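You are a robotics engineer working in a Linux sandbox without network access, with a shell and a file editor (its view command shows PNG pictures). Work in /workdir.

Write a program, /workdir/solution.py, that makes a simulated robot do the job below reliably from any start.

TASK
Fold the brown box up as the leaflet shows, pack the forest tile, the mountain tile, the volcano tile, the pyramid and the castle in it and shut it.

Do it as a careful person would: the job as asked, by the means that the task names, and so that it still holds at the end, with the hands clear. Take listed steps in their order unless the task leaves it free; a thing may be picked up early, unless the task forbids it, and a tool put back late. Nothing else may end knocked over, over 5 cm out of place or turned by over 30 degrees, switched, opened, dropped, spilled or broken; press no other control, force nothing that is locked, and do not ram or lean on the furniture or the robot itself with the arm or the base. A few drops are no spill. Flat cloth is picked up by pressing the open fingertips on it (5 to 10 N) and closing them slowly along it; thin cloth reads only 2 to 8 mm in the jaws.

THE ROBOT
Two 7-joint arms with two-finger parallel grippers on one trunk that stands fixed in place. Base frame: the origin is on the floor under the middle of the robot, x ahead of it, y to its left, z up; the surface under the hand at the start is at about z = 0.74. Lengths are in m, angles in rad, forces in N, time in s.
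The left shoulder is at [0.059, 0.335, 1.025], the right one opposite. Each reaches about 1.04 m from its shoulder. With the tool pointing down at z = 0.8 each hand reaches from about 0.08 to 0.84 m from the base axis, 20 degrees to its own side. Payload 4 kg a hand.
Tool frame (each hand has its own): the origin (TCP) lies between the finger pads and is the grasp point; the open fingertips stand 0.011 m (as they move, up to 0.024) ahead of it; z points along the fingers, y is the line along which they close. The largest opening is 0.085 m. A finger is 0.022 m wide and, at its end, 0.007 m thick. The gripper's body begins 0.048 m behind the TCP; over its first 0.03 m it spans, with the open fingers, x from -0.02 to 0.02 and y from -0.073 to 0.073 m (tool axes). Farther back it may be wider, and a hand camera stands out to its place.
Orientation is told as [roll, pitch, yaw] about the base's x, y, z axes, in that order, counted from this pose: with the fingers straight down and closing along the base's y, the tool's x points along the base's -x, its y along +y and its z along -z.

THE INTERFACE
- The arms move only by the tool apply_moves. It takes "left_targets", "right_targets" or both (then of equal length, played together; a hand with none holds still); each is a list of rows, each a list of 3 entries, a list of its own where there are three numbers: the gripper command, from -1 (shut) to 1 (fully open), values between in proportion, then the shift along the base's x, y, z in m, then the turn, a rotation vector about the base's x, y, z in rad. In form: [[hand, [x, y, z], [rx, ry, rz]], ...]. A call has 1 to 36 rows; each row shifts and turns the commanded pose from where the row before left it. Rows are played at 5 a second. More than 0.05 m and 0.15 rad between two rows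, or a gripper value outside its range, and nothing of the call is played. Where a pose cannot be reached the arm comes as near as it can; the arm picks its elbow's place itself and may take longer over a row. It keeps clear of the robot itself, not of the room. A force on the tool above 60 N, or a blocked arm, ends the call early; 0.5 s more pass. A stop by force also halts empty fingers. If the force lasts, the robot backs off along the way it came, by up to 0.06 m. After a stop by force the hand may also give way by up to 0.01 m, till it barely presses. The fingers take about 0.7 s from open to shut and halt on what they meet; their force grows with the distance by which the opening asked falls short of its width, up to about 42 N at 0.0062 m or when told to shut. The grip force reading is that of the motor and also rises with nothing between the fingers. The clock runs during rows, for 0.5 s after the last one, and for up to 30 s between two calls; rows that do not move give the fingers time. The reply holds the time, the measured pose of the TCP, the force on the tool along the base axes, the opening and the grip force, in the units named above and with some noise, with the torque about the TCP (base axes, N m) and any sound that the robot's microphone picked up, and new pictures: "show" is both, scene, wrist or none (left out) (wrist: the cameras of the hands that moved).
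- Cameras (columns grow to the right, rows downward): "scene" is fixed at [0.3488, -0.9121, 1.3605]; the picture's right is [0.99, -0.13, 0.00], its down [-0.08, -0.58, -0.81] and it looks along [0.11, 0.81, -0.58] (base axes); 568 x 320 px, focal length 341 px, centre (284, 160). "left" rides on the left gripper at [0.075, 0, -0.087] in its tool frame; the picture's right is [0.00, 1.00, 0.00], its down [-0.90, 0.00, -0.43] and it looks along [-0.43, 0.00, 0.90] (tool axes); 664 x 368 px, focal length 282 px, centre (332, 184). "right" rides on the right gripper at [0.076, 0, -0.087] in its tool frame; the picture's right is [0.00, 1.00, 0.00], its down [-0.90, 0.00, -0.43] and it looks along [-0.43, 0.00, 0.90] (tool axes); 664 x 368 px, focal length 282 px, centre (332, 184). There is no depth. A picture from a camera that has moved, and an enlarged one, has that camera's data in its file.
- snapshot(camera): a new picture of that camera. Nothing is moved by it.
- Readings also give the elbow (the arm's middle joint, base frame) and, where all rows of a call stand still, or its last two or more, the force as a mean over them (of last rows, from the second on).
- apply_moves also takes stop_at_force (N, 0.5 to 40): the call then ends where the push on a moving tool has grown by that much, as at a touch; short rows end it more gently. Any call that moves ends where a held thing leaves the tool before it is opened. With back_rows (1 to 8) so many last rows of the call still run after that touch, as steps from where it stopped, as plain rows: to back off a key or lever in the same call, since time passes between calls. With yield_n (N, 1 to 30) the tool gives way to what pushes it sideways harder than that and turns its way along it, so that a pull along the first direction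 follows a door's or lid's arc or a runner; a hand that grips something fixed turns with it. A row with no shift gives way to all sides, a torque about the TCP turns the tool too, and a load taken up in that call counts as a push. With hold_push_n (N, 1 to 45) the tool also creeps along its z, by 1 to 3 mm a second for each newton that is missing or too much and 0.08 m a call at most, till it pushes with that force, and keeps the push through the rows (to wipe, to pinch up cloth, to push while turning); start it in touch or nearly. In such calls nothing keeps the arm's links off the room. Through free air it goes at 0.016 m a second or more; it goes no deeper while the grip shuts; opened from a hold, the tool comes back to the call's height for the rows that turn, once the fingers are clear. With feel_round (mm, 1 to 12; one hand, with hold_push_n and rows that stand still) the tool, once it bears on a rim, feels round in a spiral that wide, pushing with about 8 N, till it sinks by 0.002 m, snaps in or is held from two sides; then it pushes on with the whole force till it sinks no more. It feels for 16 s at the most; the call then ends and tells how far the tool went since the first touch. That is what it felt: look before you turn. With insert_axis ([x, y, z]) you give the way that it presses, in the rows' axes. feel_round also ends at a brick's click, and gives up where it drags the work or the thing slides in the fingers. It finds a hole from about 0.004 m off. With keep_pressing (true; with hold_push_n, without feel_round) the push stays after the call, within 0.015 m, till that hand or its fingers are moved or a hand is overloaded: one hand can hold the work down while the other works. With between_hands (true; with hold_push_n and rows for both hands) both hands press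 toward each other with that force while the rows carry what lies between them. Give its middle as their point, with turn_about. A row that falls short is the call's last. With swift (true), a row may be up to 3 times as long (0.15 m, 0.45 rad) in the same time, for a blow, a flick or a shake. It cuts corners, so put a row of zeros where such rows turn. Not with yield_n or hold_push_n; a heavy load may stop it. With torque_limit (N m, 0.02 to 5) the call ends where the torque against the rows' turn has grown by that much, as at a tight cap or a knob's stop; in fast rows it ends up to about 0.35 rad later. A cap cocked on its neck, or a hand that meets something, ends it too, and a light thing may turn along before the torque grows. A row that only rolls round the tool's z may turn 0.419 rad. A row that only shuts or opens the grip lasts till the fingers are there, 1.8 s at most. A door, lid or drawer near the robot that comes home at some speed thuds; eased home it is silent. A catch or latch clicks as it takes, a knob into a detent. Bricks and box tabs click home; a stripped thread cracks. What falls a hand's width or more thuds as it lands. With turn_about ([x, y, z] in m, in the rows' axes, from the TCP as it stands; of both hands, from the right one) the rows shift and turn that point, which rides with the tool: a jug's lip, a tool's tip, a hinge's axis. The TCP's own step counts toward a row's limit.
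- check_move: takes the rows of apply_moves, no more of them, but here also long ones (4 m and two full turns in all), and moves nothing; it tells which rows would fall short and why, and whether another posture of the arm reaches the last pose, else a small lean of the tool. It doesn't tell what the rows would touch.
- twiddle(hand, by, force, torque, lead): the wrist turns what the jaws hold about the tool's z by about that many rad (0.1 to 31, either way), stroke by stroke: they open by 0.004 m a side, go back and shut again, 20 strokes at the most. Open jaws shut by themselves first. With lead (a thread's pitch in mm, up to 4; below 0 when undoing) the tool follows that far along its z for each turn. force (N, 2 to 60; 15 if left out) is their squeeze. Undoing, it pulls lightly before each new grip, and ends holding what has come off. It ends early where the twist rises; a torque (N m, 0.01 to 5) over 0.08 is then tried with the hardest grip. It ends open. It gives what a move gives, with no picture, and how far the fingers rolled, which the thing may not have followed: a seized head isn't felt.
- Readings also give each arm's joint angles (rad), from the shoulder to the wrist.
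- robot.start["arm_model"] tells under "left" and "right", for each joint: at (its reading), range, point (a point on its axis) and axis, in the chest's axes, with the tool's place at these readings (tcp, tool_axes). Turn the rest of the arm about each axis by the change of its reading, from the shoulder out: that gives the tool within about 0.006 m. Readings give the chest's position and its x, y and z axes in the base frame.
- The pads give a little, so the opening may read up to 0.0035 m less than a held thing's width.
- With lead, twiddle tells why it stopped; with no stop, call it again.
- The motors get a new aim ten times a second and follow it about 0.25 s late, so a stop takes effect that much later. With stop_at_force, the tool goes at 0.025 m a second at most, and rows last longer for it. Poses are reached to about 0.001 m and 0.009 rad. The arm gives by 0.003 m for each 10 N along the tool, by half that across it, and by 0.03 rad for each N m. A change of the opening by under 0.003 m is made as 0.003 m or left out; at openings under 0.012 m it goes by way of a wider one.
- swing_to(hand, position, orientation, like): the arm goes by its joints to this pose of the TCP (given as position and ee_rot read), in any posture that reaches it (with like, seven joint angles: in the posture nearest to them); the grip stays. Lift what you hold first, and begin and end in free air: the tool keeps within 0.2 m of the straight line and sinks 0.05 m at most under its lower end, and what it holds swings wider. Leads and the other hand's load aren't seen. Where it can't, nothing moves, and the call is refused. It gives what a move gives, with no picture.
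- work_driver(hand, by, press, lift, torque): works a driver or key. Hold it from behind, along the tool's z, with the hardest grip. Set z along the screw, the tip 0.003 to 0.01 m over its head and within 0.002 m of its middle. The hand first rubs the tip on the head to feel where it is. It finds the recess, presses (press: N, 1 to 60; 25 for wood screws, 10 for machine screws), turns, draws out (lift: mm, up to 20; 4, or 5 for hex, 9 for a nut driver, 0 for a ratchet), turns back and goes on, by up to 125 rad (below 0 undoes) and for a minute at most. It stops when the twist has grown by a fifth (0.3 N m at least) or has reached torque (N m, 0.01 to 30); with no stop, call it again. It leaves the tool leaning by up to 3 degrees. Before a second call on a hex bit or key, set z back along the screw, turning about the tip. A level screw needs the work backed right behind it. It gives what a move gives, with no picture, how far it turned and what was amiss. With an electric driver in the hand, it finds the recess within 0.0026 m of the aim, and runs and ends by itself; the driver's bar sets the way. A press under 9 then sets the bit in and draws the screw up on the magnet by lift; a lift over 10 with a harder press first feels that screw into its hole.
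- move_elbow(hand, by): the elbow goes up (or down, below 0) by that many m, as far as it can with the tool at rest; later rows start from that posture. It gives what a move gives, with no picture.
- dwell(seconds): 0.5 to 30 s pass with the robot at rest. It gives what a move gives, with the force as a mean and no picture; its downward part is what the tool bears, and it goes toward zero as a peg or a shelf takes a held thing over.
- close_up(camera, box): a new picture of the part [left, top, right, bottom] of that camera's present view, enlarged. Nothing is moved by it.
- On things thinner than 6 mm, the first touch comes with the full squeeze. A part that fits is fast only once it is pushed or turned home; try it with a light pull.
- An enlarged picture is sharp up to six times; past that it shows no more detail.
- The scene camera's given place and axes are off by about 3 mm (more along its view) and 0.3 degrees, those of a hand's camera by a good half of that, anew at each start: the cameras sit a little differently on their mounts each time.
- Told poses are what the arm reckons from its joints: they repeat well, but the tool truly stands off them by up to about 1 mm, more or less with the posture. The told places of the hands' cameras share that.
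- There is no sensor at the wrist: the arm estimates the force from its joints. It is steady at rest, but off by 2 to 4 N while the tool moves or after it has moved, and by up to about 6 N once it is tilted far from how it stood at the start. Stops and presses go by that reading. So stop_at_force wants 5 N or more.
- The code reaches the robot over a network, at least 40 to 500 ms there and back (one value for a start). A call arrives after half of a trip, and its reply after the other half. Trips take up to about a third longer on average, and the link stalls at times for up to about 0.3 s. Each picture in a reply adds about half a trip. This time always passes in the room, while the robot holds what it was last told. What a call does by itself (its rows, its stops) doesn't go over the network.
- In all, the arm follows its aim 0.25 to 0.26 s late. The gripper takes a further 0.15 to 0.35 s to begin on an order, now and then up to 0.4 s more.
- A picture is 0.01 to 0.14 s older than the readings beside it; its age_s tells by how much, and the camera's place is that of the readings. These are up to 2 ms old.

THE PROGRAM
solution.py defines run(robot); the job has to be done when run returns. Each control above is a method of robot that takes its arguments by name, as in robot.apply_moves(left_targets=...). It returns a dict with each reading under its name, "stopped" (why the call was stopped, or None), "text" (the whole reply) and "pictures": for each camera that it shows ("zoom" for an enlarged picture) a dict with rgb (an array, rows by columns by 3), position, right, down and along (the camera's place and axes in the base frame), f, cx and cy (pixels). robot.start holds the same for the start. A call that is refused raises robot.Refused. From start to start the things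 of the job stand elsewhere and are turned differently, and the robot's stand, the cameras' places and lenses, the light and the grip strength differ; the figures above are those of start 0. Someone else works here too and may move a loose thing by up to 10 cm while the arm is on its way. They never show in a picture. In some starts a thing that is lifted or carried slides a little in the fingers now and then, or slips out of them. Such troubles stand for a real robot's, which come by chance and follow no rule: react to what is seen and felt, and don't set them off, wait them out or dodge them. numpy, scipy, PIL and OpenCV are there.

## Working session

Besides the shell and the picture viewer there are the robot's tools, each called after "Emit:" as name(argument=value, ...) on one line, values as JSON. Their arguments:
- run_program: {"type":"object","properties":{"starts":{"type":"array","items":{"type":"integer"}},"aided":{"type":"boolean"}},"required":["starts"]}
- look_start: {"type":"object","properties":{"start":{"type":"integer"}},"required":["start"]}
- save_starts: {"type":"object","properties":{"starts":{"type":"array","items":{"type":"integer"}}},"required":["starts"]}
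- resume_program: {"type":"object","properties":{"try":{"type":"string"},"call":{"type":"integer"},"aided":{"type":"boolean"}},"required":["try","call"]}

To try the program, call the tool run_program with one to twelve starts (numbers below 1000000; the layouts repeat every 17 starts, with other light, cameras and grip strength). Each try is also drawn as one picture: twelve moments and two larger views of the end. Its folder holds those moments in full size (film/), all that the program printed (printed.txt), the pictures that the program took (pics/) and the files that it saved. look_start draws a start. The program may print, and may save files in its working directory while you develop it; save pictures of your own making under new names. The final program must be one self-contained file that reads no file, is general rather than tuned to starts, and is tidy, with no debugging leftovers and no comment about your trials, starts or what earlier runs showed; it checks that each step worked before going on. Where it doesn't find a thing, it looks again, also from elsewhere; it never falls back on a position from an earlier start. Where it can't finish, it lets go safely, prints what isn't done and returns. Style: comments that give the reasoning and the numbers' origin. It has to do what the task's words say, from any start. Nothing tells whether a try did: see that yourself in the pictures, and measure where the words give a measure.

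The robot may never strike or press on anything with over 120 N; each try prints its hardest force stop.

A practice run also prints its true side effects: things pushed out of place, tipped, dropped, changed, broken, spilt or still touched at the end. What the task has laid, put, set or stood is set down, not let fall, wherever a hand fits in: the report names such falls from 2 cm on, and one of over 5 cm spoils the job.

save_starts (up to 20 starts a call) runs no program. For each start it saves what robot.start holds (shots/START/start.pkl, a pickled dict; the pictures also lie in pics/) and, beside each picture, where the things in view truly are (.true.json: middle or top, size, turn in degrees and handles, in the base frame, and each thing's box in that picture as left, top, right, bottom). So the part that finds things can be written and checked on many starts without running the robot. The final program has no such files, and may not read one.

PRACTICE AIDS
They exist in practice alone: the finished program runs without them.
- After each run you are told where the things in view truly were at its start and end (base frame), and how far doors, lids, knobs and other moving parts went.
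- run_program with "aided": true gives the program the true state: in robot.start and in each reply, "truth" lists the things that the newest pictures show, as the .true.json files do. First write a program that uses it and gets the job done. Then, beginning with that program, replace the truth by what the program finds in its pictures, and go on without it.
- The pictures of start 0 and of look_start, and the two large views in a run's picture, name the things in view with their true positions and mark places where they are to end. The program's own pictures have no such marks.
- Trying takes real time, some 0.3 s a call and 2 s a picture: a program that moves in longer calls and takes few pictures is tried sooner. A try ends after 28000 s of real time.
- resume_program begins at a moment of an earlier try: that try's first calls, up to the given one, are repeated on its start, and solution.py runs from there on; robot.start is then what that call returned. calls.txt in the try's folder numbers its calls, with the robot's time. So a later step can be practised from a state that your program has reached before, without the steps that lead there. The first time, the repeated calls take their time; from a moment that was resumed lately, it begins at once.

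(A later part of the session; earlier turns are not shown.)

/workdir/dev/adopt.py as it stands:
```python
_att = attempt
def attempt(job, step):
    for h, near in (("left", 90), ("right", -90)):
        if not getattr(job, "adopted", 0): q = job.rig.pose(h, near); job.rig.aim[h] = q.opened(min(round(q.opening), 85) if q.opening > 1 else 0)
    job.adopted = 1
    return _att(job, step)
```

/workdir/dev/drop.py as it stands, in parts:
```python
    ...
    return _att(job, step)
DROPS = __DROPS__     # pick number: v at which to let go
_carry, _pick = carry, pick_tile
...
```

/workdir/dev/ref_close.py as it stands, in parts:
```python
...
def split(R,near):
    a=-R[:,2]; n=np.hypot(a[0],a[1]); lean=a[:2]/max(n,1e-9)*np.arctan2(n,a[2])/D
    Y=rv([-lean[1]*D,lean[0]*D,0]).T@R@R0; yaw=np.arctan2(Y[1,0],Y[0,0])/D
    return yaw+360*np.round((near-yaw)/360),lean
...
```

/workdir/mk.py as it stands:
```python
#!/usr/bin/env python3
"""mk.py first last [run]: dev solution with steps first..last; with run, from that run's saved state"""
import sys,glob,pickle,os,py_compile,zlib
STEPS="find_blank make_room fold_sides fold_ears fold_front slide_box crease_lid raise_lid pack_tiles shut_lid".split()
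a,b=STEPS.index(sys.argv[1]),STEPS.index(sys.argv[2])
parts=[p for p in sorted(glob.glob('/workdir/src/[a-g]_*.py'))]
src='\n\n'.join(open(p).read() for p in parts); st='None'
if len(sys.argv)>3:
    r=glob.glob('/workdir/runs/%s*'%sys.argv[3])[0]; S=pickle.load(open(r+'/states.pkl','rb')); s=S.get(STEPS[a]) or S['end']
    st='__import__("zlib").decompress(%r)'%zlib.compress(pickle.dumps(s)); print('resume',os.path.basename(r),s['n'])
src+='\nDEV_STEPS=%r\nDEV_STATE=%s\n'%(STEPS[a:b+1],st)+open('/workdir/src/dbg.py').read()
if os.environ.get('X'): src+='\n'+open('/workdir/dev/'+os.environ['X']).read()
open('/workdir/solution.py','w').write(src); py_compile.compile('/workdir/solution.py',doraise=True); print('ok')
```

Emit:
resume_program(try="082_start208", call=280, aided=true)

```text
start 208: the program ran to its end; ended at 962 s after 139 calls; force stops 0; side effects: none; picture: runs/091_start208/film.png
truly, at the start (base frame, m): brown box middle [0.57, -0.207, 0.741], turned -157.0 degrees; forest tile middle [0.476, 0.101, 0.756], turned -178.0 degrees; brown box inside top [0.571, -0.209, 0.743], turned -157.0 degrees; mountain tile middle [0.561, 0.104, 0.756], turned -178.0 degrees; volcano tile middle [0.646, 0.107, 0.756], turned -178.0 degrees; pyramid middle [0.513, 0.183, 0.756], turned -178.0 degrees; castle middle [0.603, 0.186, 0.756], turned -178.0 degrees; brown box right side middle [0.459, -0.255, 0.741], turned to 0.0 degrees (shut 90.0, open 0.0); brown box front wall middle [0.529, -0.11, 0.741], turned to -0.0 degrees (shut 90.0, open 0.0); brown box right front ear middle [0.417, -0.156, 0.741], turned to -0.0 degrees (shut 90.0, open 0.0); brown box wall top middle [0.518, -0.084, 0.741], turned to -0.0 degrees (shut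 90.0, open 0.0); brown box inner wall middle [0.507, -0.059, 0.741], turned to 0.0 degrees (shut 90.0, open 0.0); brown box back wall middle [0.612, -0.305, 0.741], turned to -0.0 degrees (shut 90.0, open 0.0); brown box right back ear middle [0.501, -0.352, 0.741], turned to 0.0 degrees (shut 90.0, open 0.0); brown box left side middle [0.682, -0.16, 0.741], turned to 0.0 degrees (shut 90.0, open 0.0); brown box left front ear middle [0.639, -0.061, 0.741], turned to -0.0 degrees (shut 90.0, open 0.0)
truly, at the end (base frame, m): brown box middle [0.56, -0.107, 0.741], turned -180.0 degrees; forest tile middle [0.524, -0.075, 0.753], turned -149.0 degrees; brown box inside top [0.56, -0.109, 0.743], turned -180.0 degrees; mountain tile middle [0.597, -0.152, 0.753], turned 151.0 degrees; volcano tile middle [0.524, -0.153, 0.753], turned 151.0 degrees; pyramid middle [0.562, -0.112, 0.754], turned 149.0 degrees; castle middle [0.597, -0.076, 0.753], turned -150.0 degrees; brown box wall top middle [0.559, -0.029, 0.791], turned to 89.6 degrees (shut 90.0, open 0.0); brown box front wall middle [0.559, -0.026, 0.766], turned to 89.4 degrees (shut 90.0, open 0.0); brown box inner wall middle [0.559, -0.033, 0.766], turned to 89.6 degrees (shut 90.0, open 0.0); brown box right lid wing middle [0.457, -0.253, 0.852], turned to 52.0 degrees (shut 90.0, open 0.0); tile board middle [0.554, 0.146, 0.743], turned -89.0 degrees; brown box lid flap middle [0.561, -0.284, 0.915], turned to 96.0 degrees (shut 90.0, open 0.0); brown box lid middle [0.561, -0.264, 0.841], turned to 15.8 degrees (shut 90.0, open 0.0); brown box right side middle [0.463, -0.108, 0.766], turned to 89.2 degrees (shut 90.0, open 0.0); brown box left side middle [0.657, -0.107, 0.766], turned to 89.2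 degrees (shut 90.0, open 0.0)
truly, parts that move: brown box right side turns from 90 (shut) to 0 (open) degrees: 0 at the start, 0 to 89.2 on the way, 89.2 at the end; brown box front wall turns from 90 (shut) to 0 (open) degrees: -0 at the start, -0 to 89.4 on the way, 89.4 at the end; brown box right front ear turns from 90 (shut) to 0 (open) degrees: -0 at the start, -0 to 89.6 on the way, 89.6 at the end; brown box wall top turns from 90 (shut) to 0 (open) degrees: -0 at the start, -0 to 89.6 on the way, 89.6 at the end; brown box inner wall turns from 90 (shut) to 0 (open) degrees: 0 at the start, 0 to 89.6 on the way, 89.6 at the end; brown box back wall turns from 90 (shut) to 0 (open) degrees: -0 at the start, -0 to 44 on the way, 43.6 at the end; brown box right back ear turns from 90 (shut) to 0 (open) degrees: 0 at the start, 0 to 86.4 on the way, 86.4 at the end; brown box left side turns from 90 (shut) to 0 (open) degrees: 0 at the start, 0 to 89.2 on the way, 89.2 at the end
  DROP [ 24.2 160.1  38.3]
  DROP [-37.   80.9  66.3]
  DROP [ 0.7 90.1 66.3]
done t=962 fw 89 wt 90 iw 90 bw 44 lid 16 flap 96 fs 89 ffe 90 fbe 86 fW 53 ns 89 nfe 90 nbe 86 nW 52
```

```bash
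cd /workdir; grep -v "look #" runs/091_start208/log.txt | cut -c1-170 | sed 's/the force on the tool changed.*//' | head -90
```

```text
== pack_tiles #250 t=691
  hex #256 l | for 0.09 2,-1 3 z16 | mou 0.11 3,-2 -1 z16 | vol 0.17 0,1 -1 z16 | pyr 0.14 2,-2 -1 z16 | cas 0.15 2,-2 -1 z16 
  hex #258 l | for 0.10 5,-2 3 z16 | mou 0.12 2,-0 -1 z16 | vol 0.18 1,-2 -1 z16 | pyr 0.17 3,0 -1 z16 | cas 0.03 4,-4 -1 z16 
   #260 stopped in row 12 (left hand): 
  PICK ('mountain tile', 6, 0) True 1
  DROP [ 24.2 160.1  38.3]
  hex #271 l | for 0.10 3,-2 3 z16 | mou 0.08 2,1 1 z14 | vol 0.16 0,1 4 z16 | pyr 0.13 2,-2 -1 z16 | cas 0.15 2,-2 -1 z16 
  hex #273 l | for 0.16 3,-5 3 z16 | mou 0.15 1,-3 1 z14 | vol 0.18 1,-5 -1 z16 | pyr 0.15 3,-2 -1 z16 | cas 0.16 1,-3 -1 z16 
  hex #275 l | mou 0.16 2,-1 1 z14 | vol 0.07 -0,-4 4 z16 | pyr 0.09 3,0 -1 z16 | cas 0.09 -3,-10 -6 z16 
   #277 stopped in row 12 (left hand): 
  PICK ('mountain tile', 6, 0) True 2
   #284 stopped in row 13 (left hand): 
  hex #289 l | mou 0.19 2,-2 -1 z13 
  hex #292 l | for 0.17 2,-2 -2 z16 | vol 0.15 3,-1 -1 z16 | pyr 0.19 3,-1 -1 z16 | cas 0.03 3,-5 -6 z16 
   #294 stopped in row 12 (left hand): 
  PICK ('volcano tile', 6, 0) True 3
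  DROP [-37.   80.9  66.3]
  hex #308 l | for 0.10 2,-1 3 z16 | mou 0.06 -245,344 19 z13 | vol 0.12 2,3 -2 z16 | pyr 0.14 2,-2 -1 z16 | cas 0.15 2,-2 -1 z16 
  hex #310 l | for 0.06 4,-2 -2 z16 | vol 0.14 2,-1 -2 z16 | pyr 0.05 3,-2 -6 z16 | cas 0.04 0,-1 9 z16 
   #312 stopped in row 12 (left hand): 
  PICK ('volcano tile', 6, 0) True 4
   #318 stopped in row 14 (left hand): 
  hex #323 l | mou 0.19 3,-1 -1 z13 | vol 0.13 2,-1 -1 z13 
  hex #326 l | for 0.12 2,-2 -2 z16 | mou 0.04 -218,370 24 z13 | pyr 0.17 3,-2 -1 z16 | cas 0.04 2,-2 -1 z16 
   #328 stopped in row 12 (left hand): 
  PICK ('pyramid', 6, 0) True 5
  DROP [ 0.7 90.1 66.3]
  hex #341 l | for 0.09 3,-2 3 z16 | mou 0.06 -245,343 24 z13 | pyr 0.15 0,-0 -9 z11 | cas 0.15 2,-2 -1 z16 
  hex #343 l | mou 0.03 -210,141 29 z13 | pyr 0.20 1,-3 1 z11 
   #345 stopped in row 13 (left hand): 
  PICK ('pyramid', 6, 0) True 6
   #351 stopped in row 15 (left hand): 
  hex #356 l | mou 0.20 2,-2 -1 z13 | vol 0.16 2,-2 -1 z13 | pyr 0.19 1,-3 1 z14 
  hex #359 l | for 0.06 8,6 -7 z16 | mou 0.03 80,444 24 z13 | cas 0.19 3,-1 -1 z16 
   #361 stopped in row 13 (left hand): 
  PICK ('castle', 6, 0) True 7
   #367 stopped in row 13 (left hand): 
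  hex #372 l | mou 0.20 2,-1 -1 z13 | vol 0.15 1,-3 -1 z13 | pyr 0.19 -1,-4 1 z14 | cas 0.20 2,-2 0 z13 
  hex #375 l | for 0.15 2,-0 -2 z16 | mou 0.05 -219,260 29 z13 
   #377 stopped in row 12 (left hand): 
  PICK ('forest tile', 6, 0) True 8
   #383 stopped in row 14 (left hand): 
  hex #388 l | for 0.14 2,-2 -1 z13 | mou 0.20 3,-1 -1 z13 | vol 0.16 2,-3 -1 z13 | pyr 0.18 2,-4 -4 z14 | cas 0.19 3,-1 0 z13 
== end #389 t=962
done t=962 fw 89 wt 90 iw 90 bw 44 lid 16 flap 96 fs 89 ffe 90 fbe 86 fW 53 ns 89 nfe 90 nbe 86 nW 52
```

```bash
cd /workdir; sed 's/__DROPS__/{1:100,3:70,5:40,7:60,9:95}/' dev/drop.py > dev/drop1.py; X=drop1.py ./mk.py pack_tiles pack_tiles 088_start208
```

```text
resume 088_start208 250
ok
```

Emit:
resume_program(try="082_start208", call=280, aided=true)

```text
start 208: the program ran to its end; ended at 1051 s after 179 calls; force stops 0; side effects: pyramid tile was dropped, not set down; pyramid was let fall 5 cm into its place; picture: runs/092_start208/film.png
truly, at the start (base frame, m): brown box middle [0.57, -0.207, 0.741], turned -157.0 degrees; forest tile middle [0.476, 0.101, 0.756], turned -178.0 degrees; brown box inside top [0.571, -0.209, 0.743], turned -157.0 degrees; mountain tile middle [0.561, 0.104, 0.756], turned -178.0 degrees; volcano tile middle [0.646, 0.107, 0.756], turned -178.0 degrees; pyramid middle [0.513, 0.183, 0.756], turned -178.0 degrees; castle middle [0.603, 0.186, 0.756], turned -178.0 degrees; brown box right side middle [0.459, -0.255, 0.741], turned to 0.0 degrees (shut 90.0, open 0.0); brown box front wall middle [0.529, -0.11, 0.741], turned to -0.0 degrees (shut 90.0, open 0.0); brown box right front ear middle [0.417, -0.156, 0.741], turned to -0.0 degrees (shut 90.0, open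 0.0); brown box wall top middle [0.518, -0.084, 0.741], turned to -0.0 degrees (shut 90.0, open 0.0); brown box inner wall middle [0.507, -0.059, 0.741], turned to 0.0 degrees (shut 90.0, open 0.0); brown box back wall middle [0.612, -0.305, 0.741], turned to -0.0 degrees (shut 90.0, open 0.0); brown box right back ear middle [0.501, -0.352, 0.741], turned to 0.0 degrees (shut 90.0, open 0.0); brown box left side middle [0.682, -0.16, 0.741], turned to 0.0 degrees (shut 90.0, open 0.0); brown box left front ear middle [0.639, -0.061, 0.741], turned to -0.0 degrees (shut 90.0, open 0.0)
truly, at the end (base frame, m): brown box middle [0.559, -0.107, 0.741], turned -179.0 degrees; forest tile middle [0.522, -0.075, 0.753], turned 152.0 degrees; brown box inside top [0.559, -0.108, 0.743], turned -179.0 degrees; mountain tile middle [0.597, -0.153, 0.753], turned -149.0 degrees; volcano tile middle [0.523, -0.155, 0.753], turned 31.0 degrees; pyramid middle [0.56, -0.114, 0.753], turned -149.0 degrees; castle middle [0.597, -0.075, 0.753], turned 29.0 degrees; brown box wall top middle [0.558, -0.028, 0.791], turned to 89.6 degrees (shut 90.0, open 0.0); brown box front wall middle [0.558, -0.025, 0.766], turned to 89.4 degrees (shut 90.0, open 0.0); brown box inner wall middle [0.558, -0.032, 0.766], turned to 89.6 degrees (shut 90.0, open 0.0); brown box right lid wing middle [0.457, -0.252, 0.852], turned to 52.0 degrees (shut 90.0, open 0.0); tile board middle [0.556, 0.146, 0.743], turned -89.0 degrees; brown box lid flap middle [0.561, -0.283, 0.916], turned to 96.0 degrees (shut 90.0, open 0.0); brown box right side middle [0.462, -0.108, 0.766], turned to 89.2 degrees (shut 90.0, open 0.0); brown box left side middle [0.656, -0.105, 0.766], turned to 89.2 degrees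 (shut 90.0, open 0.0); brown box lid middle [0.561, -0.262, 0.842], turned to 15.9 degrees (shut 90.0, open 0.0)
truly, parts that move: brown box right side turns from 90 (shut) to 0 (open) degrees: 0 at the start, 0 to 89.2 on the way, 89.2 at the end; brown box front wall turns from 90 (shut) to 0 (open) degrees: -0 at the start, -0 to 89.4 on the way, 89.4 at the end; brown box right front ear turns from 90 (shut) to 0 (open) degrees: -0 at the start, -0 to 89.6 on the way, 89.6 at the end; brown box wall top turns from 90 (shut) to 0 (open) degrees: -0 at the start, -0 to 89.6 on the way, 89.6 at the end; brown box inner wall turns from 90 (shut) to 0 (open) degrees: 0 at the start, 0 to 89.6 on the way, 89.6 at the end; brown box back wall turns from 90 (shut) to 0 (open) degrees: -0 at the start, -0 to 44 on the way, 43.8 at the end; brown box right back ear turns from 90 (shut) to 0 (open) degrees: 0 at the start, 0 to 86.4 on the way, 86.4 at the end; brown box left side turns from 90 (shut) to 0 (open) degrees: 0 at the start, 0 to 89.2 on the way, 89.2 at the end
  DROP [40.4 99.8 66.3]
  DROP [-36.6  68.7  66.3]
  DROP [ 1.1 39.9 66.3]
  DROP [38.2 61.3 66.3]
  DROP [-36.5  95.   66.3]
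done t=1051 fw 89 wt 90 iw 90 bw 44 lid 16 flap 96 fs 89 ffe 90 fbe 86 fW 53 ns 89 nfe 90 nbe 86 nW 52
```

```bash
cd /workdir; grep -v "look #" runs/092_start208/log.txt | cut -c1-170 | sed 's/the force on the tool changed.*//' | head -90
```

```text
== pack_tiles #250 t=691
  hex #256 l | for 0.10 2,-1 3 z16 | mou 0.11 3,-2 -1 z16 | vol 0.17 0,1 -1 z16 | pyr 0.14 4,-2 -1 z16 | cas 0.15 2,-2 -1 z16 
  hex #258 l | for 0.10 4,-2 3 z16 | mou 0.12 2,-0 -1 z16 | vol 0.18 1,-2 -1 z16 | pyr 0.17 3,0 -1 z16 | cas 0.03 4,-4 -1 z16 
   #260 stopped in row 12 (left hand): 
  PICK ('mountain tile', 6, 0) True 1
  DROP [40.4 99.8 66.3]
  hex #274 l | for 0.10 3,-2 3 z16 | mou 0.13 3,-2 1 z10 | vol 0.17 0,2 -1 z16 | pyr 0.14 2,-0 -1 z16 | cas 0.15 2,-2 -1 z16 
  hex #276 l | for 0.04 4,-4 -2 z16 | mou 0.15 4,-2 -4 z10 | vol 0.11 0,-6 -6 z16 | cas 0.16 3,-1 -1 z16 
   #278 stopped in row 12 (left hand): 
  PICK ('mountain tile', 6, 0) True 2
   #285 stopped in row 13 (left hand): 
  hex #290 l | mou 0.19 2,-0 -1 z13 
  hex #293 l | for 0.16 4,-2 3 z16 | vol 0.14 2,0 -1 z16 | pyr 0.19 3,-2 -1 z16 | cas 0.06 4,-2 -6 z16 
   #295 stopped in row 13 (left hand): 
  PICK ('volcano tile', 6, 0) True 3
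  DROP [-36.6  68.7  66.3]
  hex #308 l | for 0.10 3,-2 3 z16 | mou 0.06 -246,345 24 z13 | pyr 0.14 2,-0 -1 z16 | cas 0.15 2,-2 -1 z16 
  hex #310 l | for 0.15 3,-5 -2 z16 | mou 0.20 3,-4 -1 z13 | vol 0.15 1,-2 2 z13 | pyr 0.15 1,-1 -1 z16 | cas 0.16 3,-2 -1 z16 
  hex #312 l | mou 0.19 4,-6 -1 z13 | vol 0.12 0,-3 2 z13 
   #314 stopped in row 12 (left hand): 
  PICK ('volcano tile', 1, 0) True 4
   #320 stopped in row 14 (left hand): 
  hex #325 l | mou 0.19 7,-0 -1 z13 | vol 0.14 3,-1 -1 z13 
  hex #328 l | for 0.13 2,-1 -2 z16 | mou 0.03 -216,316 14 z13 | pyr 0.17 3,-1 -1 z16 | cas 0.03 2,-2 -1 z16 
   #330 stopped in row 12 (left hand): 
  PICK ('pyramid', 6, 0) True 5
  DROP [ 1.1 39.9 66.3]
  hex #343 l | for 0.10 3,-2 3 z16 | mou 0.06 -245,346 19 z13 | pyr 0.04 244,380 23 z13 | cas 0.15 2,-2 -1 z16 
  hex #345 l | for 0.18 4,-5 -2 z16 | mou 0.20 4,-4 -1 z13 | vol 0.18 1,-4 -1 z13 | pyr 0.19 3,-1 -2 z13 | cas 0.16 2,-2 -1 z16 
  hex #347 l | mou 0.08 4,-2 -1 z13 | vol 0.06 0,1 -1 z13 | pyr 0.18 4,-1 -2 z13 
   #349 stopped in row 13 (left hand): 
  PICK ('pyramid', 1, 0) True 6
   #355 stopped in row 14 (left hand): 
  hex #360 l | mou 0.19 4,-3 -1 z13 | vol 0.18 0,-3 -1 z13 | pyr 0.19 3,-2 -1 z13 
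  hex #363 l | for 0.06 6,-1 8 z16 | cas 0.18 3,-0 -1 z16 
   #365 stopped in row 12 (left hand): 
  PICK ('castle', 6, 0) True 7
  DROP [38.2 61.3 66.3]
  hex #378 l | for 0.10 3,-2 3 z16 | mou 0.06 -244,345 24 z13 | pyr 0.04 242,430 24 z13 
  hex #380 l | for 0.18 3,-5 -2 z16 | mou 0.20 4,-4 -1 z13 | vol 0.18 1,-4 -1 z13 | pyr 0.20 3,-3 -1 z13 | cas 0.19 4,-2 -2 z13 
  hex #382 l | mou 0.07 3,-3 -1 z13 | vol 0.17 -3,-5 -1 z13 | pyr 0.18 2,-3 4 z13 | cas 0.18 1,-2 3 z13 
   #384 stopped in row 13 (left hand): 
  PICK ('castle', 1, 0) True 8
   #390 stopped in row 14 (left hand): 
  hex #395 l | mou 0.18 4,-4 -1 z13 | vol 0.15 -2,-4 -1 z13 | pyr 0.20 2,-1 -1 z13 | cas 0.18 2,1 1 z13 
  hex #398 l | for 0.15 3,-1 -2 z16 | mou 0.05 -219,261 24 z13 
   #400 stopped in row 12 (left hand): 
  PICK ('forest tile', 6, 0) True 9
  DROP [-36.5  95.   66.3]
  hex #413 l | for 0.11 2,-2 -2 z10 | mou 0.06 -244,346 19 z13 | pyr 0.04 240,430 24 z13 
  hex #415 l | for 0.11 2,0 -2 z10 | mou 0.06 -219,156 19 z13 | cas 0.04 6,-2 1 z13 
   #417 stopped in row 13 (left hand): 
  PICK ('forest tile', 6, 0) True 10
     #422 l F[ 0.1  1.5 -1.9] e[-1.3  0.5 -2.6] w47.2
   #423 stopped in row 14 (left hand): 
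  hex #428 l | for 0.16 2,-1 -2 z13 | mou 0.18 6,-4 -1 z13 | vol 0.16 2,-4 -1 z13 | pyr 0.20 3,-1 -1 z13 | cas 0.19 6,0 1 z13 
== end #429 t=1051
done t=1051 fw 89 wt 90 iw 90 bw 44 lid 16 flap 96 fs 89 ffe 90 fbe 86 fW 53 ns 89 nfe 90 nbe 86 nW 52
```

```bash
cd /workdir; cat m.sh; ./m.sh a_rig b_see c_room d_fold e_tiles f_lid g_main; cp solution.py /tmp/final3.py; python3 -m pyflakes solution.py 2>&1 | head; awk 'length>106' solution.py | head; wc -l solution.py
```

```text
#!/bin/bash
# join source parts into solution.py
out=/workdir/solution.py; : > $out; first=1
for f in "$@"; do [ $first = 1 ] || printf '\n\n' >> $out; cat /workdir/src/$f.py >> $out; first=0; done
python3 -m py_compile $out && echo ok
ok
python3.13: No module named pyflakes
        across, lengthwise = (np.linalg.norm(right * d[0] + down * d[1], axis=-1) for d in (normal, along))
    rig.travel({"left": [on_flap(box, 77, 120).moved(box.R @ [0, 50, 30]), ready.at_height(150)]}, step=20)
1770 solution.py
```

Emit:
run_program(starts=[212,213,214,215,216,217])

```text
start 212: the program ran to its end; ended at 829 s after 389 calls; force stops 0; side effects: none; picture: runs/093_start212/film.png
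truly, at the start (base frame, m): brown box middle [0.462, -0.129, 0.741], turned 174.0 degrees; forest tile middle [0.596, 0.245, 0.756], turned 3.0 degrees; brown box inside top [0.462, -0.13, 0.743], turned 174.0 degrees; mountain tile middle [0.512, 0.24, 0.756], turned 3.0 degrees; volcano tile middle [0.427, 0.236, 0.756], turned 3.0 degrees; pyramid middle [0.561, 0.163, 0.756], turned 3.0 degrees; castle middle [0.471, 0.158, 0.756], turned 3.0 degrees; flannel middle [0.676, 0.4, 0.756], its own corners [[0.792, 0.45, 0.741], [0.728, 0.367, 0.741], [0.598, 0.331, 0.741], [0.602, 0.481, 0.741]], 33% lying open; brown box front wall middle [0.473, -0.023, 0.741], turned to -0.0 degrees (shut 90.0, open 0.0); brown box right side middle [0.342, -0.116, 0.741], turned to 0.0 degrees (shut 90.0, open 0.0); brown box wall top middle [0.476, 0.005, 0.741], turned to -0.0 degrees (shut 90.0, open 0.0); brown box back wall middle [0.451, -0.234, 0.741], turned to -0.0 degrees (shut 90.0, open 0.0); brown box right front ear middle [0.353, -0.009, 0.741], turned to -0.0 degrees (shut 90.0, open 0.0); brown box left side middle [0.583, -0.141, 0.741], turned to 0.0 degrees (shut 90.0, open 0.0); brown box inner wall middle [0.479, 0.032, 0.741], turned to -0.0 degrees (shut 90.0, open 0.0); brown box right back ear middle [0.331, -0.221, 0.741], turned to 0.0 degrees (shut 90.0, open 0.0)
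truly, at the end (base frame, m): brown box middle [0.494, -0.078, 0.741], turned -174.0 degrees; brown box inside top [0.494, -0.079, 0.743], turned -174.0 degrees; brown box wall top middle [0.487, 0.0, 0.791], turned to 90.4 degrees (shut 90.0, open 0.0); brown box lid middle [0.494, -0.082, 0.787], turned to 92.1 degrees (shut 90.0, open 0.0); brown box inner wall middle [0.487, -0.003, 0.766], turned to 88.8 degrees (shut 90.0, open 0.0); brown box front wall middle [0.486, 0.004, 0.766], turned to 89.4 degrees (shut 90.0, open 0.0); brown box back wall middle [0.502, -0.159, 0.766], turned to 90.5 degrees (shut 90.0, open 0.0); brown box lid flap middle [0.487, -0.009, 0.764], turned to 95.5 degrees (shut 90.0, open 0.0); brown box right lid wing middle [0.402, -0.089, 0.768], turned to 87.8 degrees (shut 90.0, open 0.0); brown box right side middle [0.398, -0.087, 0.766], turned to 89.5 degrees (shut 90.0, open 0.0); brown box left lid wing middle [0.587, -0.071, 0.768], turned to 87.8 degrees (shut 90.0, open 0.0); brown box left side middle [0.59, -0.069, 0.766], turned to 89.5 degrees (shut 90.0, open 0.0); brown box left front ear middle [0.554, 0.007, 0.766], turned to 89.6 degrees (shut 90.0, open 0.0); tile board middle [0.514, 0.2, 0.743], turned 93.0 degrees; box leaflet middle [0.868, -0.005, 0.873], turned -104.0 degrees
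truly, parts that move: brown box front wall turns from 90 (shut) to 0 (open) degrees: -0 at the start, -0.2 to 90.6 on the way, 89.4 at the end; brown box right side turns from 90 (shut) to 0 (open) degrees: 0 at the start, 0 to 149.3 on the way, 89.5 at the end; brown box wall top turns from 90 (shut) to 0 (open) degrees: -0 at the start, -0.1 to 92.2 on the way, 90.4 at the end; brown box back wall turns from 90 (shut) to 0 (open) degrees: -0 at the start, -0.5 to 90.5 on the way, 90.5 at the end; brown box right front ear turns from 90 (shut) to 0 (open) degrees: -0 at the start, -39.5 to 149.3 on the way, 89.6 at the end; brown box left side turns from 90 (shut) to 0 (open) degrees: 0 at the start, 0 to 146.6 on the way, 89.5 at the end; brown box inner wall turns from 90 (shut) to 0 (open) degrees: -0 at the start, -0 to 132.6 on the way, 88.8 at the end; brown box right back ear turns from 90 (shut) to 0 (open) degrees: 0 at the start, -39.5 to 148.6 on the way, 90 at the end
The box is folded, the five tiles are in it and the lid is shut.

start 213: the program ran to its end; ended at 854 s after 402 calls; force stops 0; side effects: none; picture: runs/093_start213/film.png
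truly, at the start (base frame, m): brown box middle [0.584, -0.222, 0.741], turned -161.0 degrees; forest tile middle [0.416, 0.054, 0.756], turned -171.0 degrees; brown box inside top [0.585, -0.224, 0.743], turned -161.0 degrees; mountain tile middle [0.5, 0.066, 0.756], turned -171.0 degrees; volcano tile middle [0.585, 0.079, 0.756], turned -171.0 degrees; pyramid middle [0.444, 0.139, 0.756], turned -171.0 degrees; castle middle [0.533, 0.152, 0.756], turned -171.0 degrees; brown box right side middle [0.47, -0.261, 0.741], turned to 0.0 degrees (shut 90.0, open 0.0); brown box right front ear middle [0.435, -0.159, 0.741], turned to -0.0 degrees (shut 90.0, open 0.0); brown box front wall middle [0.55, -0.122, 0.741], turned to -0.0 degrees (shut 90.0, open 0.0); brown box wall top middle [0.542, -0.095, 0.741], turned to -0.0 degrees (shut 90.0, open 0.0); brown box right back ear middle [0.504, -0.361, 0.741], turned to 0.0 degrees (shut 90.0, open 0.0); brown box inner wall middle [0.533, -0.069, 0.741], turned to 0.0 degrees (shut 90.0, open 0.0); brown box back wall middle [0.619, -0.323, 0.741], turned to -0.0 degrees (shut 90.0, open 0.0); brown box left side middle [0.699, -0.184, 0.741], turned to 0.0 degrees (shut 90.0, open 0.0); brown box left front ear middle [0.665, -0.082, 0.741], turned to -0.0 degrees (shut 90.0, open 0.0)
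truly, at the end (base frame, m): brown box middle [0.518, -0.119, 0.741], turned -176.0 degrees; brown box inside top [0.518, -0.121, 0.743], turned -176.0 degrees; brown box wall top middle [0.513, -0.041, 0.79], turned to 90.8 degrees (shut 90.0, open 0.0); brown box lid middle [0.519, -0.124, 0.787], turned to 92.1 degrees (shut 90.0, open 0.0); brown box inner wall middle [0.513, -0.045, 0.766], turned to 88.3 degrees (shut 90.0, open 0.0); brown box front wall middle [0.513, -0.038, 0.766], turned to 89.4 degrees (shut 90.0, open 0.0); brown box lid flap middle [0.514, -0.051, 0.764], turned to 95.6 degrees (shut 90.0, open 0.0); brown box back wall middle [0.524, -0.201, 0.766], turned to 90.5 degrees (shut 90.0, open 0.0); brown box right lid wing middle [0.426, -0.128, 0.768], turned to 87.8 degrees (shut 90.0, open 0.0); brown box right side middle [0.422, -0.126, 0.766], turned to 89.5 degrees (shut 90.0, open 0.0); brown box left lid wing middle [0.611, -0.116, 0.768], turned to 87.8 degrees (shut 90.0, open 0.0); brown box left side middle [0.615, -0.113, 0.766], turned to 89.5 degrees (shut 90.0, open 0.0); brown box left front ear middle [0.58, -0.037, 0.766], turned to 89.6 degrees (shut 90.0, open 0.0); brown box right back ear middle [0.454, -0.202, 0.766], turned to 90.0 degrees (shut 90.0, open 0.0); tile board middle [0.494, 0.106, 0.743], turned -81.0 degrees; box leaflet middle [0.913, -0.108, 0.873], turned -90.0 degrees
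truly, parts that move: brown box right side turns from 90 (shut) to 0 (open) degrees: 0 at the start, 0 to 146.7 on the way, 89.5 at the end; brown box right front ear turns from 90 (shut) to 0 (open) degrees: -0 at the start, -27.9 to 148.4 on the way, 89.6 at the end; brown box front wall turns from 90 (shut) to 0 (open) degrees: -0 at the start, -0.2 to 90.7 on the way, 89.4 at the end; brown box wall top turns from 90 (shut) to 0 (open) degrees: -0 at the start, -0.1 to 92.2 on the way, 90.8 at the end; brown box right back ear turns from 90 (shut) to 0 (open) degrees: 0 at the start, -27.9 to 148 on the way, 90 at the end; brown box inner wall turns from 90 (shut) to 0 (open) degrees: 0 at the start, 0 to 130.2 on the way, 88.3 at the end; brown box back wall turns from 90 (shut) to 0 (open) degrees: -0 at the start, -0.2 to 90.5 on the way, 90.5 at the end; brown box left side turns from 90 (shut) to 0 (open) degrees: 0 at the start, 0 to 146.5 on the way, 89.5 at the end
The box is folded, the five tiles are in it and the lid is shut.

start 214: the program ran to its end; ended at 775 s after 358 calls; force stops 0; side effects: none; picture: runs/093_start214/film.png
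truly, at the start (base frame, m): brown box middle [0.502, -0.045, 0.741], turned 179.0 degrees; forest tile middle [0.377, 0.359, 0.756], turned 113.0 degrees; brown box inside top [0.502, -0.047, 0.743], turned 179.0 degrees; mountain tile middle [0.41, 0.281, 0.756], turned 113.0 degrees; volcano tile middle [0.443, 0.203, 0.756], turned 113.0 degrees; pyramid middle [0.466, 0.354, 0.756], turned 113.0 degrees; castle middle [0.501, 0.271, 0.756], turned 113.0 degrees; brown box right front ear middle [0.383, 0.064, 0.741], turned to -0.0 degrees (shut 90.0, open 0.0); brown box right side middle [0.381, -0.043, 0.741], turned to 0.0 degrees (shut 90.0, open 0.0); brown box front wall middle [0.504, 0.061, 0.741], turned to -0.0 degrees (shut 90.0, open 0.0); brown box wall top middle [0.504, 0.089, 0.741], turned to -0.0 degrees (shut 90.0, open 0.0); brown box inner wall middle [0.505, 0.116, 0.741], turned to -0.0 degrees (shut 90.0, open 0.0); tile board middle [0.447, 0.297, 0.743], turned -157.0 degrees; brown box right back ear middle [0.38, -0.149, 0.741], turned to 0.0 degrees (shut 90.0, open 0.0); brown box back wall middle [0.501, -0.152, 0.741], turned to -0.0 degrees (shut 90.0, open 0.0); flannel middle [0.676, 0.451, 0.756], its own corners [[0.792, 0.5, 0.741], [0.728, 0.417, 0.741], [0.597, 0.382, 0.741], [0.602, 0.531, 0.741]], 33% lying open
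truly, at the end (base frame, m): brown box middle [0.5, -0.039, 0.741], turned -175.0 degrees; brown box inside top [0.5, -0.04, 0.743], turned -175.0 degrees; brown box wall top middle [0.493, 0.04, 0.79], turned to 92.3 degrees (shut 90.0, open 0.0); brown box lid middle [0.5, -0.043, 0.787], turned to 92.2 degrees (shut 90.0, open 0.0); brown box back wall middle [0.507, -0.12, 0.766], turned to 90.5 degrees (shut 90.0, open 0.0); brown box inner wall middle [0.493, 0.036, 0.766], turned to 86.8 degrees (shut 90.0, open 0.0); brown box front wall middle [0.493, 0.043, 0.766], turned to 89.4 degrees (shut 90.0, open 0.0); brown box lid flap middle [0.494, 0.029, 0.764], turned to 98.0 degrees (shut 90.0, open 0.0); brown box right lid wing middle [0.408, -0.049, 0.768], turned to 87.8 degrees (shut 90.0, open 0.0); brown box right side middle [0.403, -0.047, 0.766], turned to 89.5 degrees (shut 90.0, open 0.0); brown box left lid wing middle [0.592, -0.033, 0.768], turned to 87.8 degrees (shut 90.0, open 0.0); brown box left side middle [0.596, -0.03, 0.766], turned to 89.5 degrees (shut 90.0, open 0.0); brown box left front ear middle [0.56, 0.045, 0.766], turned to 89.6 degrees (shut 90.0, open 0.0); box leaflet middle [0.842, -0.156, 0.873], turned -88.0 degrees; tile board middle [0.446, 0.295, 0.743], turned -156.0 degrees
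truly, parts that move: brown box right front ear turns from 90 (shut) to 0 (open) degrees: -0 at the start, -29.3 to 147.9 on the way, 89.6 at the end; brown box right side turns from 90 (shut) to 0 (open) degrees: 0 at the start, 0 to 147 on the way, 89.5 at the end; brown box front wall turns from 90 (shut) to 0 (open) degrees: -0 at the start, -0.2 to 90.6 on the way, 89.4 at the end; brown box wall top turns from 90 (shut) to 0 (open) degrees: -0 at the start, -0.1 to 94.2 on the way, 92.3 at the end; brown box inner wall turns from 90 (shut) to 0 (open) degrees: -0 at the start, -0 to 127.5 on the way, 86.8 at the end; brown box right back ear turns from 90 (shut) to 0 (open) degrees: 0 at the start, -29.2 to 148.3 on the way, 90 at the end; brown box back wall turns from 90 (shut) to 0 (open) degrees: -0 at the start, -0.4 to 90.5 on the way, 90.5 at the end; brown box lid turns from 90 (shut) to 0 (open) degrees: 0 at the start, -0.3 to 92.2 on the way, 92.2 at the end
The box is folded, the five tiles are in it and the lid is shut.

start 215: the program ran to its end; ended at 806 s after 386 calls; force stops 0; side effects: none; picture: runs/093_start215/film.png
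truly, at the start (base frame, m): brown box middle [0.515, -0.268, 0.741], turned -144.0 degrees; forest tile middle [0.482, 0.046, 0.756], turned -171.0 degrees; brown box inside top [0.516, -0.269, 0.743], turned -144.0 degrees; mountain tile middle [0.566, 0.059, 0.756], turned -171.0 degrees; volcano tile middle [0.65, 0.072, 0.756], turned -171.0 degrees; pyramid middle [0.509, 0.131, 0.756], turned -171.0 degrees; castle middle [0.598, 0.145, 0.756], turned -171.0 degrees; brown box right side middle [0.417, -0.339, 0.741], turned to 0.0 degrees (shut 90.0, open 0.0); brown box front wall middle [0.453, -0.182, 0.741], turned to -0.0 degrees (shut 90.0, open 0.0); brown box wall top middle [0.436, -0.159, 0.741], turned to -0.0 degrees (shut 90.0, open 0.0); brown box right front ear middle [0.354, -0.252, 0.741], turned to -0.0 degrees (shut 90.0, open 0.0); brown box back wall middle [0.577, -0.354, 0.741], turned to -0.0 degrees (shut 90.0, open 0.0); brown box inner wall middle [0.42, -0.137, 0.741], turned to 0.0 degrees (shut 90.0, open 0.0); brown box right back ear middle [0.479, -0.424, 0.741], turned to 0.0 degrees (shut 90.0, open 0.0); brown box left side middle [0.613, -0.197, 0.741], turned to 0.0 degrees (shut 90.0, open 0.0); tile board middle [0.56, 0.099, 0.743], turned -81.0 degrees
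truly, at the end (base frame, m): brown box middle [0.501, -0.144, 0.741], turned -176.0 degrees; brown box inside top [0.501, -0.146, 0.743], turned -176.0 degrees; brown box wall top middle [0.496, -0.066, 0.791], turned to 90.5 degrees (shut 90.0, open 0.0); brown box lid middle [0.501, -0.149, 0.787], turned to 92.1 degrees (shut 90.0, open 0.0); brown box inner wall middle [0.496, -0.07, 0.766], turned to 88.7 degrees (shut 90.0, open 0.0); brown box front wall middle [0.496, -0.063, 0.766], turned to 89.4 degrees (shut 90.0, open 0.0); brown box back wall middle [0.506, -0.226, 0.766], turned to 90.5 degrees (shut 90.0, open 0.0); brown box lid flap middle [0.496, -0.076, 0.764], turned to 95.4 degrees (shut 90.0, open 0.0); brown box right lid wing middle [0.409, -0.153, 0.768], turned to 87.8 degrees (shut 90.0, open 0.0); brown box right side middle [0.404, -0.151, 0.766], turned to 89.5 degrees (shut 90.0, open 0.0); brown box left lid wing middle [0.594, -0.141, 0.768], turned to 87.8 degrees (shut 90.0, open 0.0); brown box left side middle [0.598, -0.138, 0.766], turned to 89.5 degrees (shut 90.0, open 0.0); brown box left front ear middle [0.563, -0.062, 0.766], turned to 89.6 degrees (shut 90.0, open 0.0); brown box right back ear middle [0.437, -0.227, 0.766], turned to 90.0 degrees (shut 90.0, open 0.0); tile board middle [0.56, 0.098, 0.743], turned -81.0 degrees; box leaflet middle [0.869, -0.16, 0.873], turned -87.0 degrees
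truly, parts that move: brown box right side turns from 90 (shut) to 0 (open) degrees: 0 at the start, 0 to 148.5 on the way, 89.5 at the end; brown box front wall turns from 90 (shut) to 0 (open) degrees: -0 at the start, -0.2 to 90.7 on the way, 89.4 at the end; brown box wall top turns from 90 (shut) to 0 (open) degrees: -0 at the start, -0.1 to 92 on the way, 90.5 at the end; brown box right front ear turns from 90 (shut) to 0 (open) degrees: -0 at the start, -36 to 148.1 on the way, 89.6 at the end; brown box back wall turns from 90 (shut) to 0 (open) degrees: -0 at the start, -0.4 to 90.5 on the way, 90.5 at the end; brown box inner wall turns from 90 (shut) to 0 (open) degrees: 0 at the start, 0 to 129 on the way, 88.7 at the end; brown box right back ear turns from 90 (shut) to 0 (open) degrees: 0 at the start, -35.9 to 147.5 on the way, 90 at the end; brown box left side turns from 90 (shut) to 0 (open) degrees: 0 at the start, 0 to 146.4 on the way, 89.5 at the end
The box is folded, the five tiles are in it and the lid is shut.

start 216: the program ran to its end; ended at 833 s after 388 calls; force stops 0; side effects: none; picture: runs/093_start216/film.png
truly, at the start (base frame, m): brown box middle [0.441, -0.235, 0.741], turned 155.0 degrees; forest tile middle [0.306, 0.114, 0.756], turned 171.0 degrees; brown box inside top [0.441, -0.236, 0.743], turned 155.0 degrees; mountain tile middle [0.39, 0.101, 0.756], turned 171.0 degrees; volcano tile middle [0.474, 0.087, 0.756], turned 171.0 degrees; pyramid middle [0.358, 0.187, 0.756], turned 171.0 degrees; castle middle [0.447, 0.172, 0.756], turned 171.0 degrees; brown box front wall middle [0.487, -0.139, 0.741], turned to -0.0 degrees (shut 90.0, open 0.0); brown box wall top middle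 [0.499, -0.114, 0.741], turned to -0.0 degrees (shut 90.0, open 0.0); brown box inner wall middle [0.51, -0.089, 0.741], turned to -0.0 degrees (shut 90.0, open 0.0); brown box left front ear middle [0.597, -0.189, 0.741], turned to -0.0 degrees (shut 90.0, open 0.0); flannel middle [0.626, 0.35, 0.756], its own corners [[0.742, 0.4, 0.741], [0.678, 0.317, 0.741], [0.548, 0.281, 0.741], [0.552, 0.431, 0.741]], 33% lying open; brown box left side middle [0.551, -0.287, 0.741], turned to 0.0 degrees (shut 90.0, open 0.0); brown box right front ear middle [0.378, -0.086, 0.741], turned to -0.0 degrees (shut 90.0, open 0.0); brown box right side middle [0.332, -0.183, 0.741], turned to 0.0 degrees (shut 90.0, open 0.0); brown box back wall middle [0.396, -0.331, 0.741], turned to -0.0 degrees (shut 90.0, open 0.0)
truly, at the end (base frame, m): brown box middle [0.488, -0.168, 0.741], turned -173.0 degrees; brown box inside top [0.488, -0.17, 0.743], turned -173.0 degrees; brown box wall top middle [0.478, -0.09, 0.791], turned to 88.5 degrees (shut 90.0, open 0.0); brown box lid middle [0.488, -0.172, 0.787], turned to 92.1 degrees (shut 90.0, open 0.0); brown box inner wall middle [0.479, -0.094, 0.767], turned to 90.7 degrees (shut 90.0, open 0.0); brown box back wall middle [0.498, -0.249, 0.766], turned to 90.5 degrees (shut 90.0, open 0.0); brown box front wall middle [0.478, -0.087, 0.766], turned to 89.4 degrees (shut 90.0, open 0.0); brown box lid flap middle [0.479, -0.1, 0.764], turned to 95.9 degrees (shut 90.0, open 0.0); brown box right lid wing middle [0.396, -0.182, 0.768], turned to 87.8 degrees (shut 90.0, open 0.0); brown box right side middle [0.392, -0.18, 0.766], turned to 89.5 degrees (shut 90.0, open 0.0); brown box left lid wing middle [0.58, -0.159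, 0.768], turned to 87.8 degrees (shut 90.0, open 0.0); brown box left side middle [0.584, -0.156, 0.766], turned to 89.5 degrees (shut 90.0, open 0.0); brown box left front ear middle [0.545, -0.082, 0.766], turned to 89.6 degrees (shut 90.0, open 0.0); brown box right back ear middle [0.429, -0.254, 0.766], turned to 90.0 degrees (shut 90.0, open 0.0); box leaflet middle [0.781, -0.077, 0.873], turned -77.0 degrees; tile board middle [0.394, 0.138, 0.743], turned -98.0 degrees
truly, parts that move: brown box front wall turns from 90 (shut) to 0 (open) degrees: -0 at the start, -0.2 to 90.6 on the way, 89.4 at the end; brown box wall top turns from 90 (shut) to 0 (open) degrees: -0 at the start, -0.1 to 90.2 on the way, 88.5 at the end; brown box inner wall turns from 90 (shut) to 0 (open) degrees: -0 at the start, -0 to 128.4 on the way, 90.7 at the end; brown box left front ear turns from 90 (shut) to 0 (open) degrees: -0 at the start, -27.9 to 147.5 on the way, 89.6 at the end; brown box left side turns from 90 (shut) to 0 (open) degrees: 0 at the start, 0 to 146.5 on the way, 89.5 at the end; brown box right front ear turns from 90 (shut) to 0 (open) degrees: -0 at the start, -32.5 to 148.2 on the way, 89.6 at the end; brown box right side turns from 90 (shut) to 0 (open) degrees: 0 at the start, 0 to 147.7 on the way, 89.5 at the end; brown box back wall turns from 90 (shut) to 0 (open) degrees: -0 at the start, -0.4 to 90.5 on the way, 90.5 at the end
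The box is folded, the five tiles are in it and the lid is shut.

start 217: the program ran to its end; ended at 829 s after 373 calls; force stops 0; side effects: none; picture: runs/093_start217/film.png
truly, at the start (base frame, m): brown box middle [0.548, -0.238, 0.741], turned 178.0 degrees; forest tile middle [0.51, 0.067, 0.756], turned 163.0 degrees; brown box inside top [0.548, -0.24, 0.743], turned 178.0 degrees; mountain tile middle [0.591, 0.042, 0.756], turned 163.0 degrees; volcano tile middle [0.672, 0.016, 0.756], turned 163.0 degrees; pyramid middle [0.571, 0.131, 0.756], turned 163.0 degrees; castle middle [0.657, 0.105, 0.756], turned 163.0 degrees; brown box back wall middle [0.545, -0.344, 0.741], turned to -0.0 degrees (shut 90.0, open 0.0); brown box right back ear middle [0.424, -0.34, 0.741], turned to 0.0 degrees (shut 90.0, open 0.0); brown box lid middle [0.542, -0.445, 0.741], turned to 0.0 degrees (shut 90.0, open 0.0); brown box left back ear middle [0.666, -0.348, 0.741], turned to 0.0 degrees (shut 90.0, open 0.0); brown box right side middle [0.427, -0.234, 0.741], turned to 0.0 degrees (shut 90.0, open 0.0); brown box right lid wing middle [0.431, -0.445, 0.741], turned to 0.0 degrees (shut 90.0, open 0.0); tile board middle [0.603, 0.08, 0.743], turned -107.0 degrees; brown box left side middle [0.669, -0.242, 0.741], turned to 0.0 degrees (shut 90.0, open 0.0); brown box left lid wing middle [0.652, -0.452, 0.741], turned to 0.0 degrees (shut 90.0, open 0.0)
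truly, at the end (base frame, m): brown box middle [0.554, -0.127, 0.741], turned -176.0 degrees; brown box inside top [0.554, -0.129, 0.743], turned -176.0 degrees; brown box wall top middle [0.548, -0.049, 0.791], turned to 88.0 degrees (shut 90.0, open 0.0); brown box lid middle [0.555, -0.132, 0.787], turned to 92.1 degrees (shut 90.0, open 0.0); brown box inner wall middle [0.549, -0.053, 0.767], turned to 91.2 degrees (shut 90.0, open 0.0); brown box front wall middle [0.548, -0.045, 0.766], turned to 89.4 degrees (shut 90.0, open 0.0); brown box back wall middle [0.561, -0.208, 0.766], turned to 90.5 degrees (shut 90.0, open 0.0); brown box lid flap middle [0.549, -0.059, 0.764], turned to 96.5 degrees (shut 90.0, open 0.0); brown box right lid wing middle [0.462, -0.137, 0.768], turned to 87.8 degrees (shut 90.0, open 0.0); brown box right side middle [0.458, -0.135, 0.766], turned to 89.5 degrees (shut 90.0, open 0.0); brown box left lid wing middle [0.647, -0.122, 0.768], turned to 87.8 degrees (shut 90.0, open 0.0); brown box left side middle [0.651, -0.12, 0.766], turned to 89.5 degrees (shut 90.0, open 0.0); brown box left front ear middle [0.616, -0.044, 0.766], turned to 89.6 degrees (shut 90.0, open 0.0); brown box right back ear middle [0.491, -0.21, 0.766], turned to 90.0 degrees (shut 90.0, open 0.0); tile board middle [0.604, 0.079, 0.743], turned -107.0 degrees; box leaflet middle [0.922, -0.179, 0.873], turned -99.0 degrees
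truly, parts that move: brown box back wall turns from 90 (shut) to 0 (open) degrees: -0 at the start, -0.6 to 90.5 on the way, 90.5 at the end; brown box right back ear turns from 90 (shut) to 0 (open) degrees: 0 at the start, -27.9 to 148.1 on the way, 90 at the end; brown box lid turns from 90 (shut) to 0 (open) degrees: 0 at the start, -0.3 to 92.1 on the way, 92.1 at the end; brown box left back ear turns from 90 (shut) to 0 (open) degrees: 0 at the start, -27.2 to 148.3 on the way, 90 at the end; brown box right side turns from 90 (shut) to 0 (open) degrees: 0 at the start, 0 to 146.6 on the way, 89.5 at the end; brown box right lid wing turns from 90 (shut) to 0 (open) degrees: 0 at the start, 0 to 99.8 on the way, 87.8 at the end; brown box left side turns from 90 (shut) to 0 (open) degrees: 0 at the start, 0 to 145.9 on the way, 89.5 at the end; brown box left lid wing turns from 90 (shut) to 0 (open) degrees: 0 at the start, 0 to 94.1 on the way, 87.8 at the end
The box is folded, the five tiles are in it and the lid is shut.
```

```bash
cd /workdir; cat > dev/ends.py <<'E'
import sys,glob
from PIL import Image, ImageDraw
runs=sorted(sum([glob.glob('/workdir/runs/'+a+'*') for a in sys.argv[1:]],[])); W,H=443,245
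im=Image.new('RGB',(W*4,H*len(runs)))
for r,run in enumerate(runs):
    fs=sorted(glob.glob(run+'/pics/*.png'))
    for c,f in enumerate([fs[-6],fs[-5],fs[-2],fs[-1]]):
        p=Image.open(f).resize((W,H)); ImageDraw.Draw(p).text((4,4),run[-8:]+' '+f.split('/')[-1],fill=(255,255,0)); im.paste(p,(c*W,r*H))
im.save('/workdir/pics/ends.png')
E
python3 dev/ends.py 093
```

```text
(no output)
```

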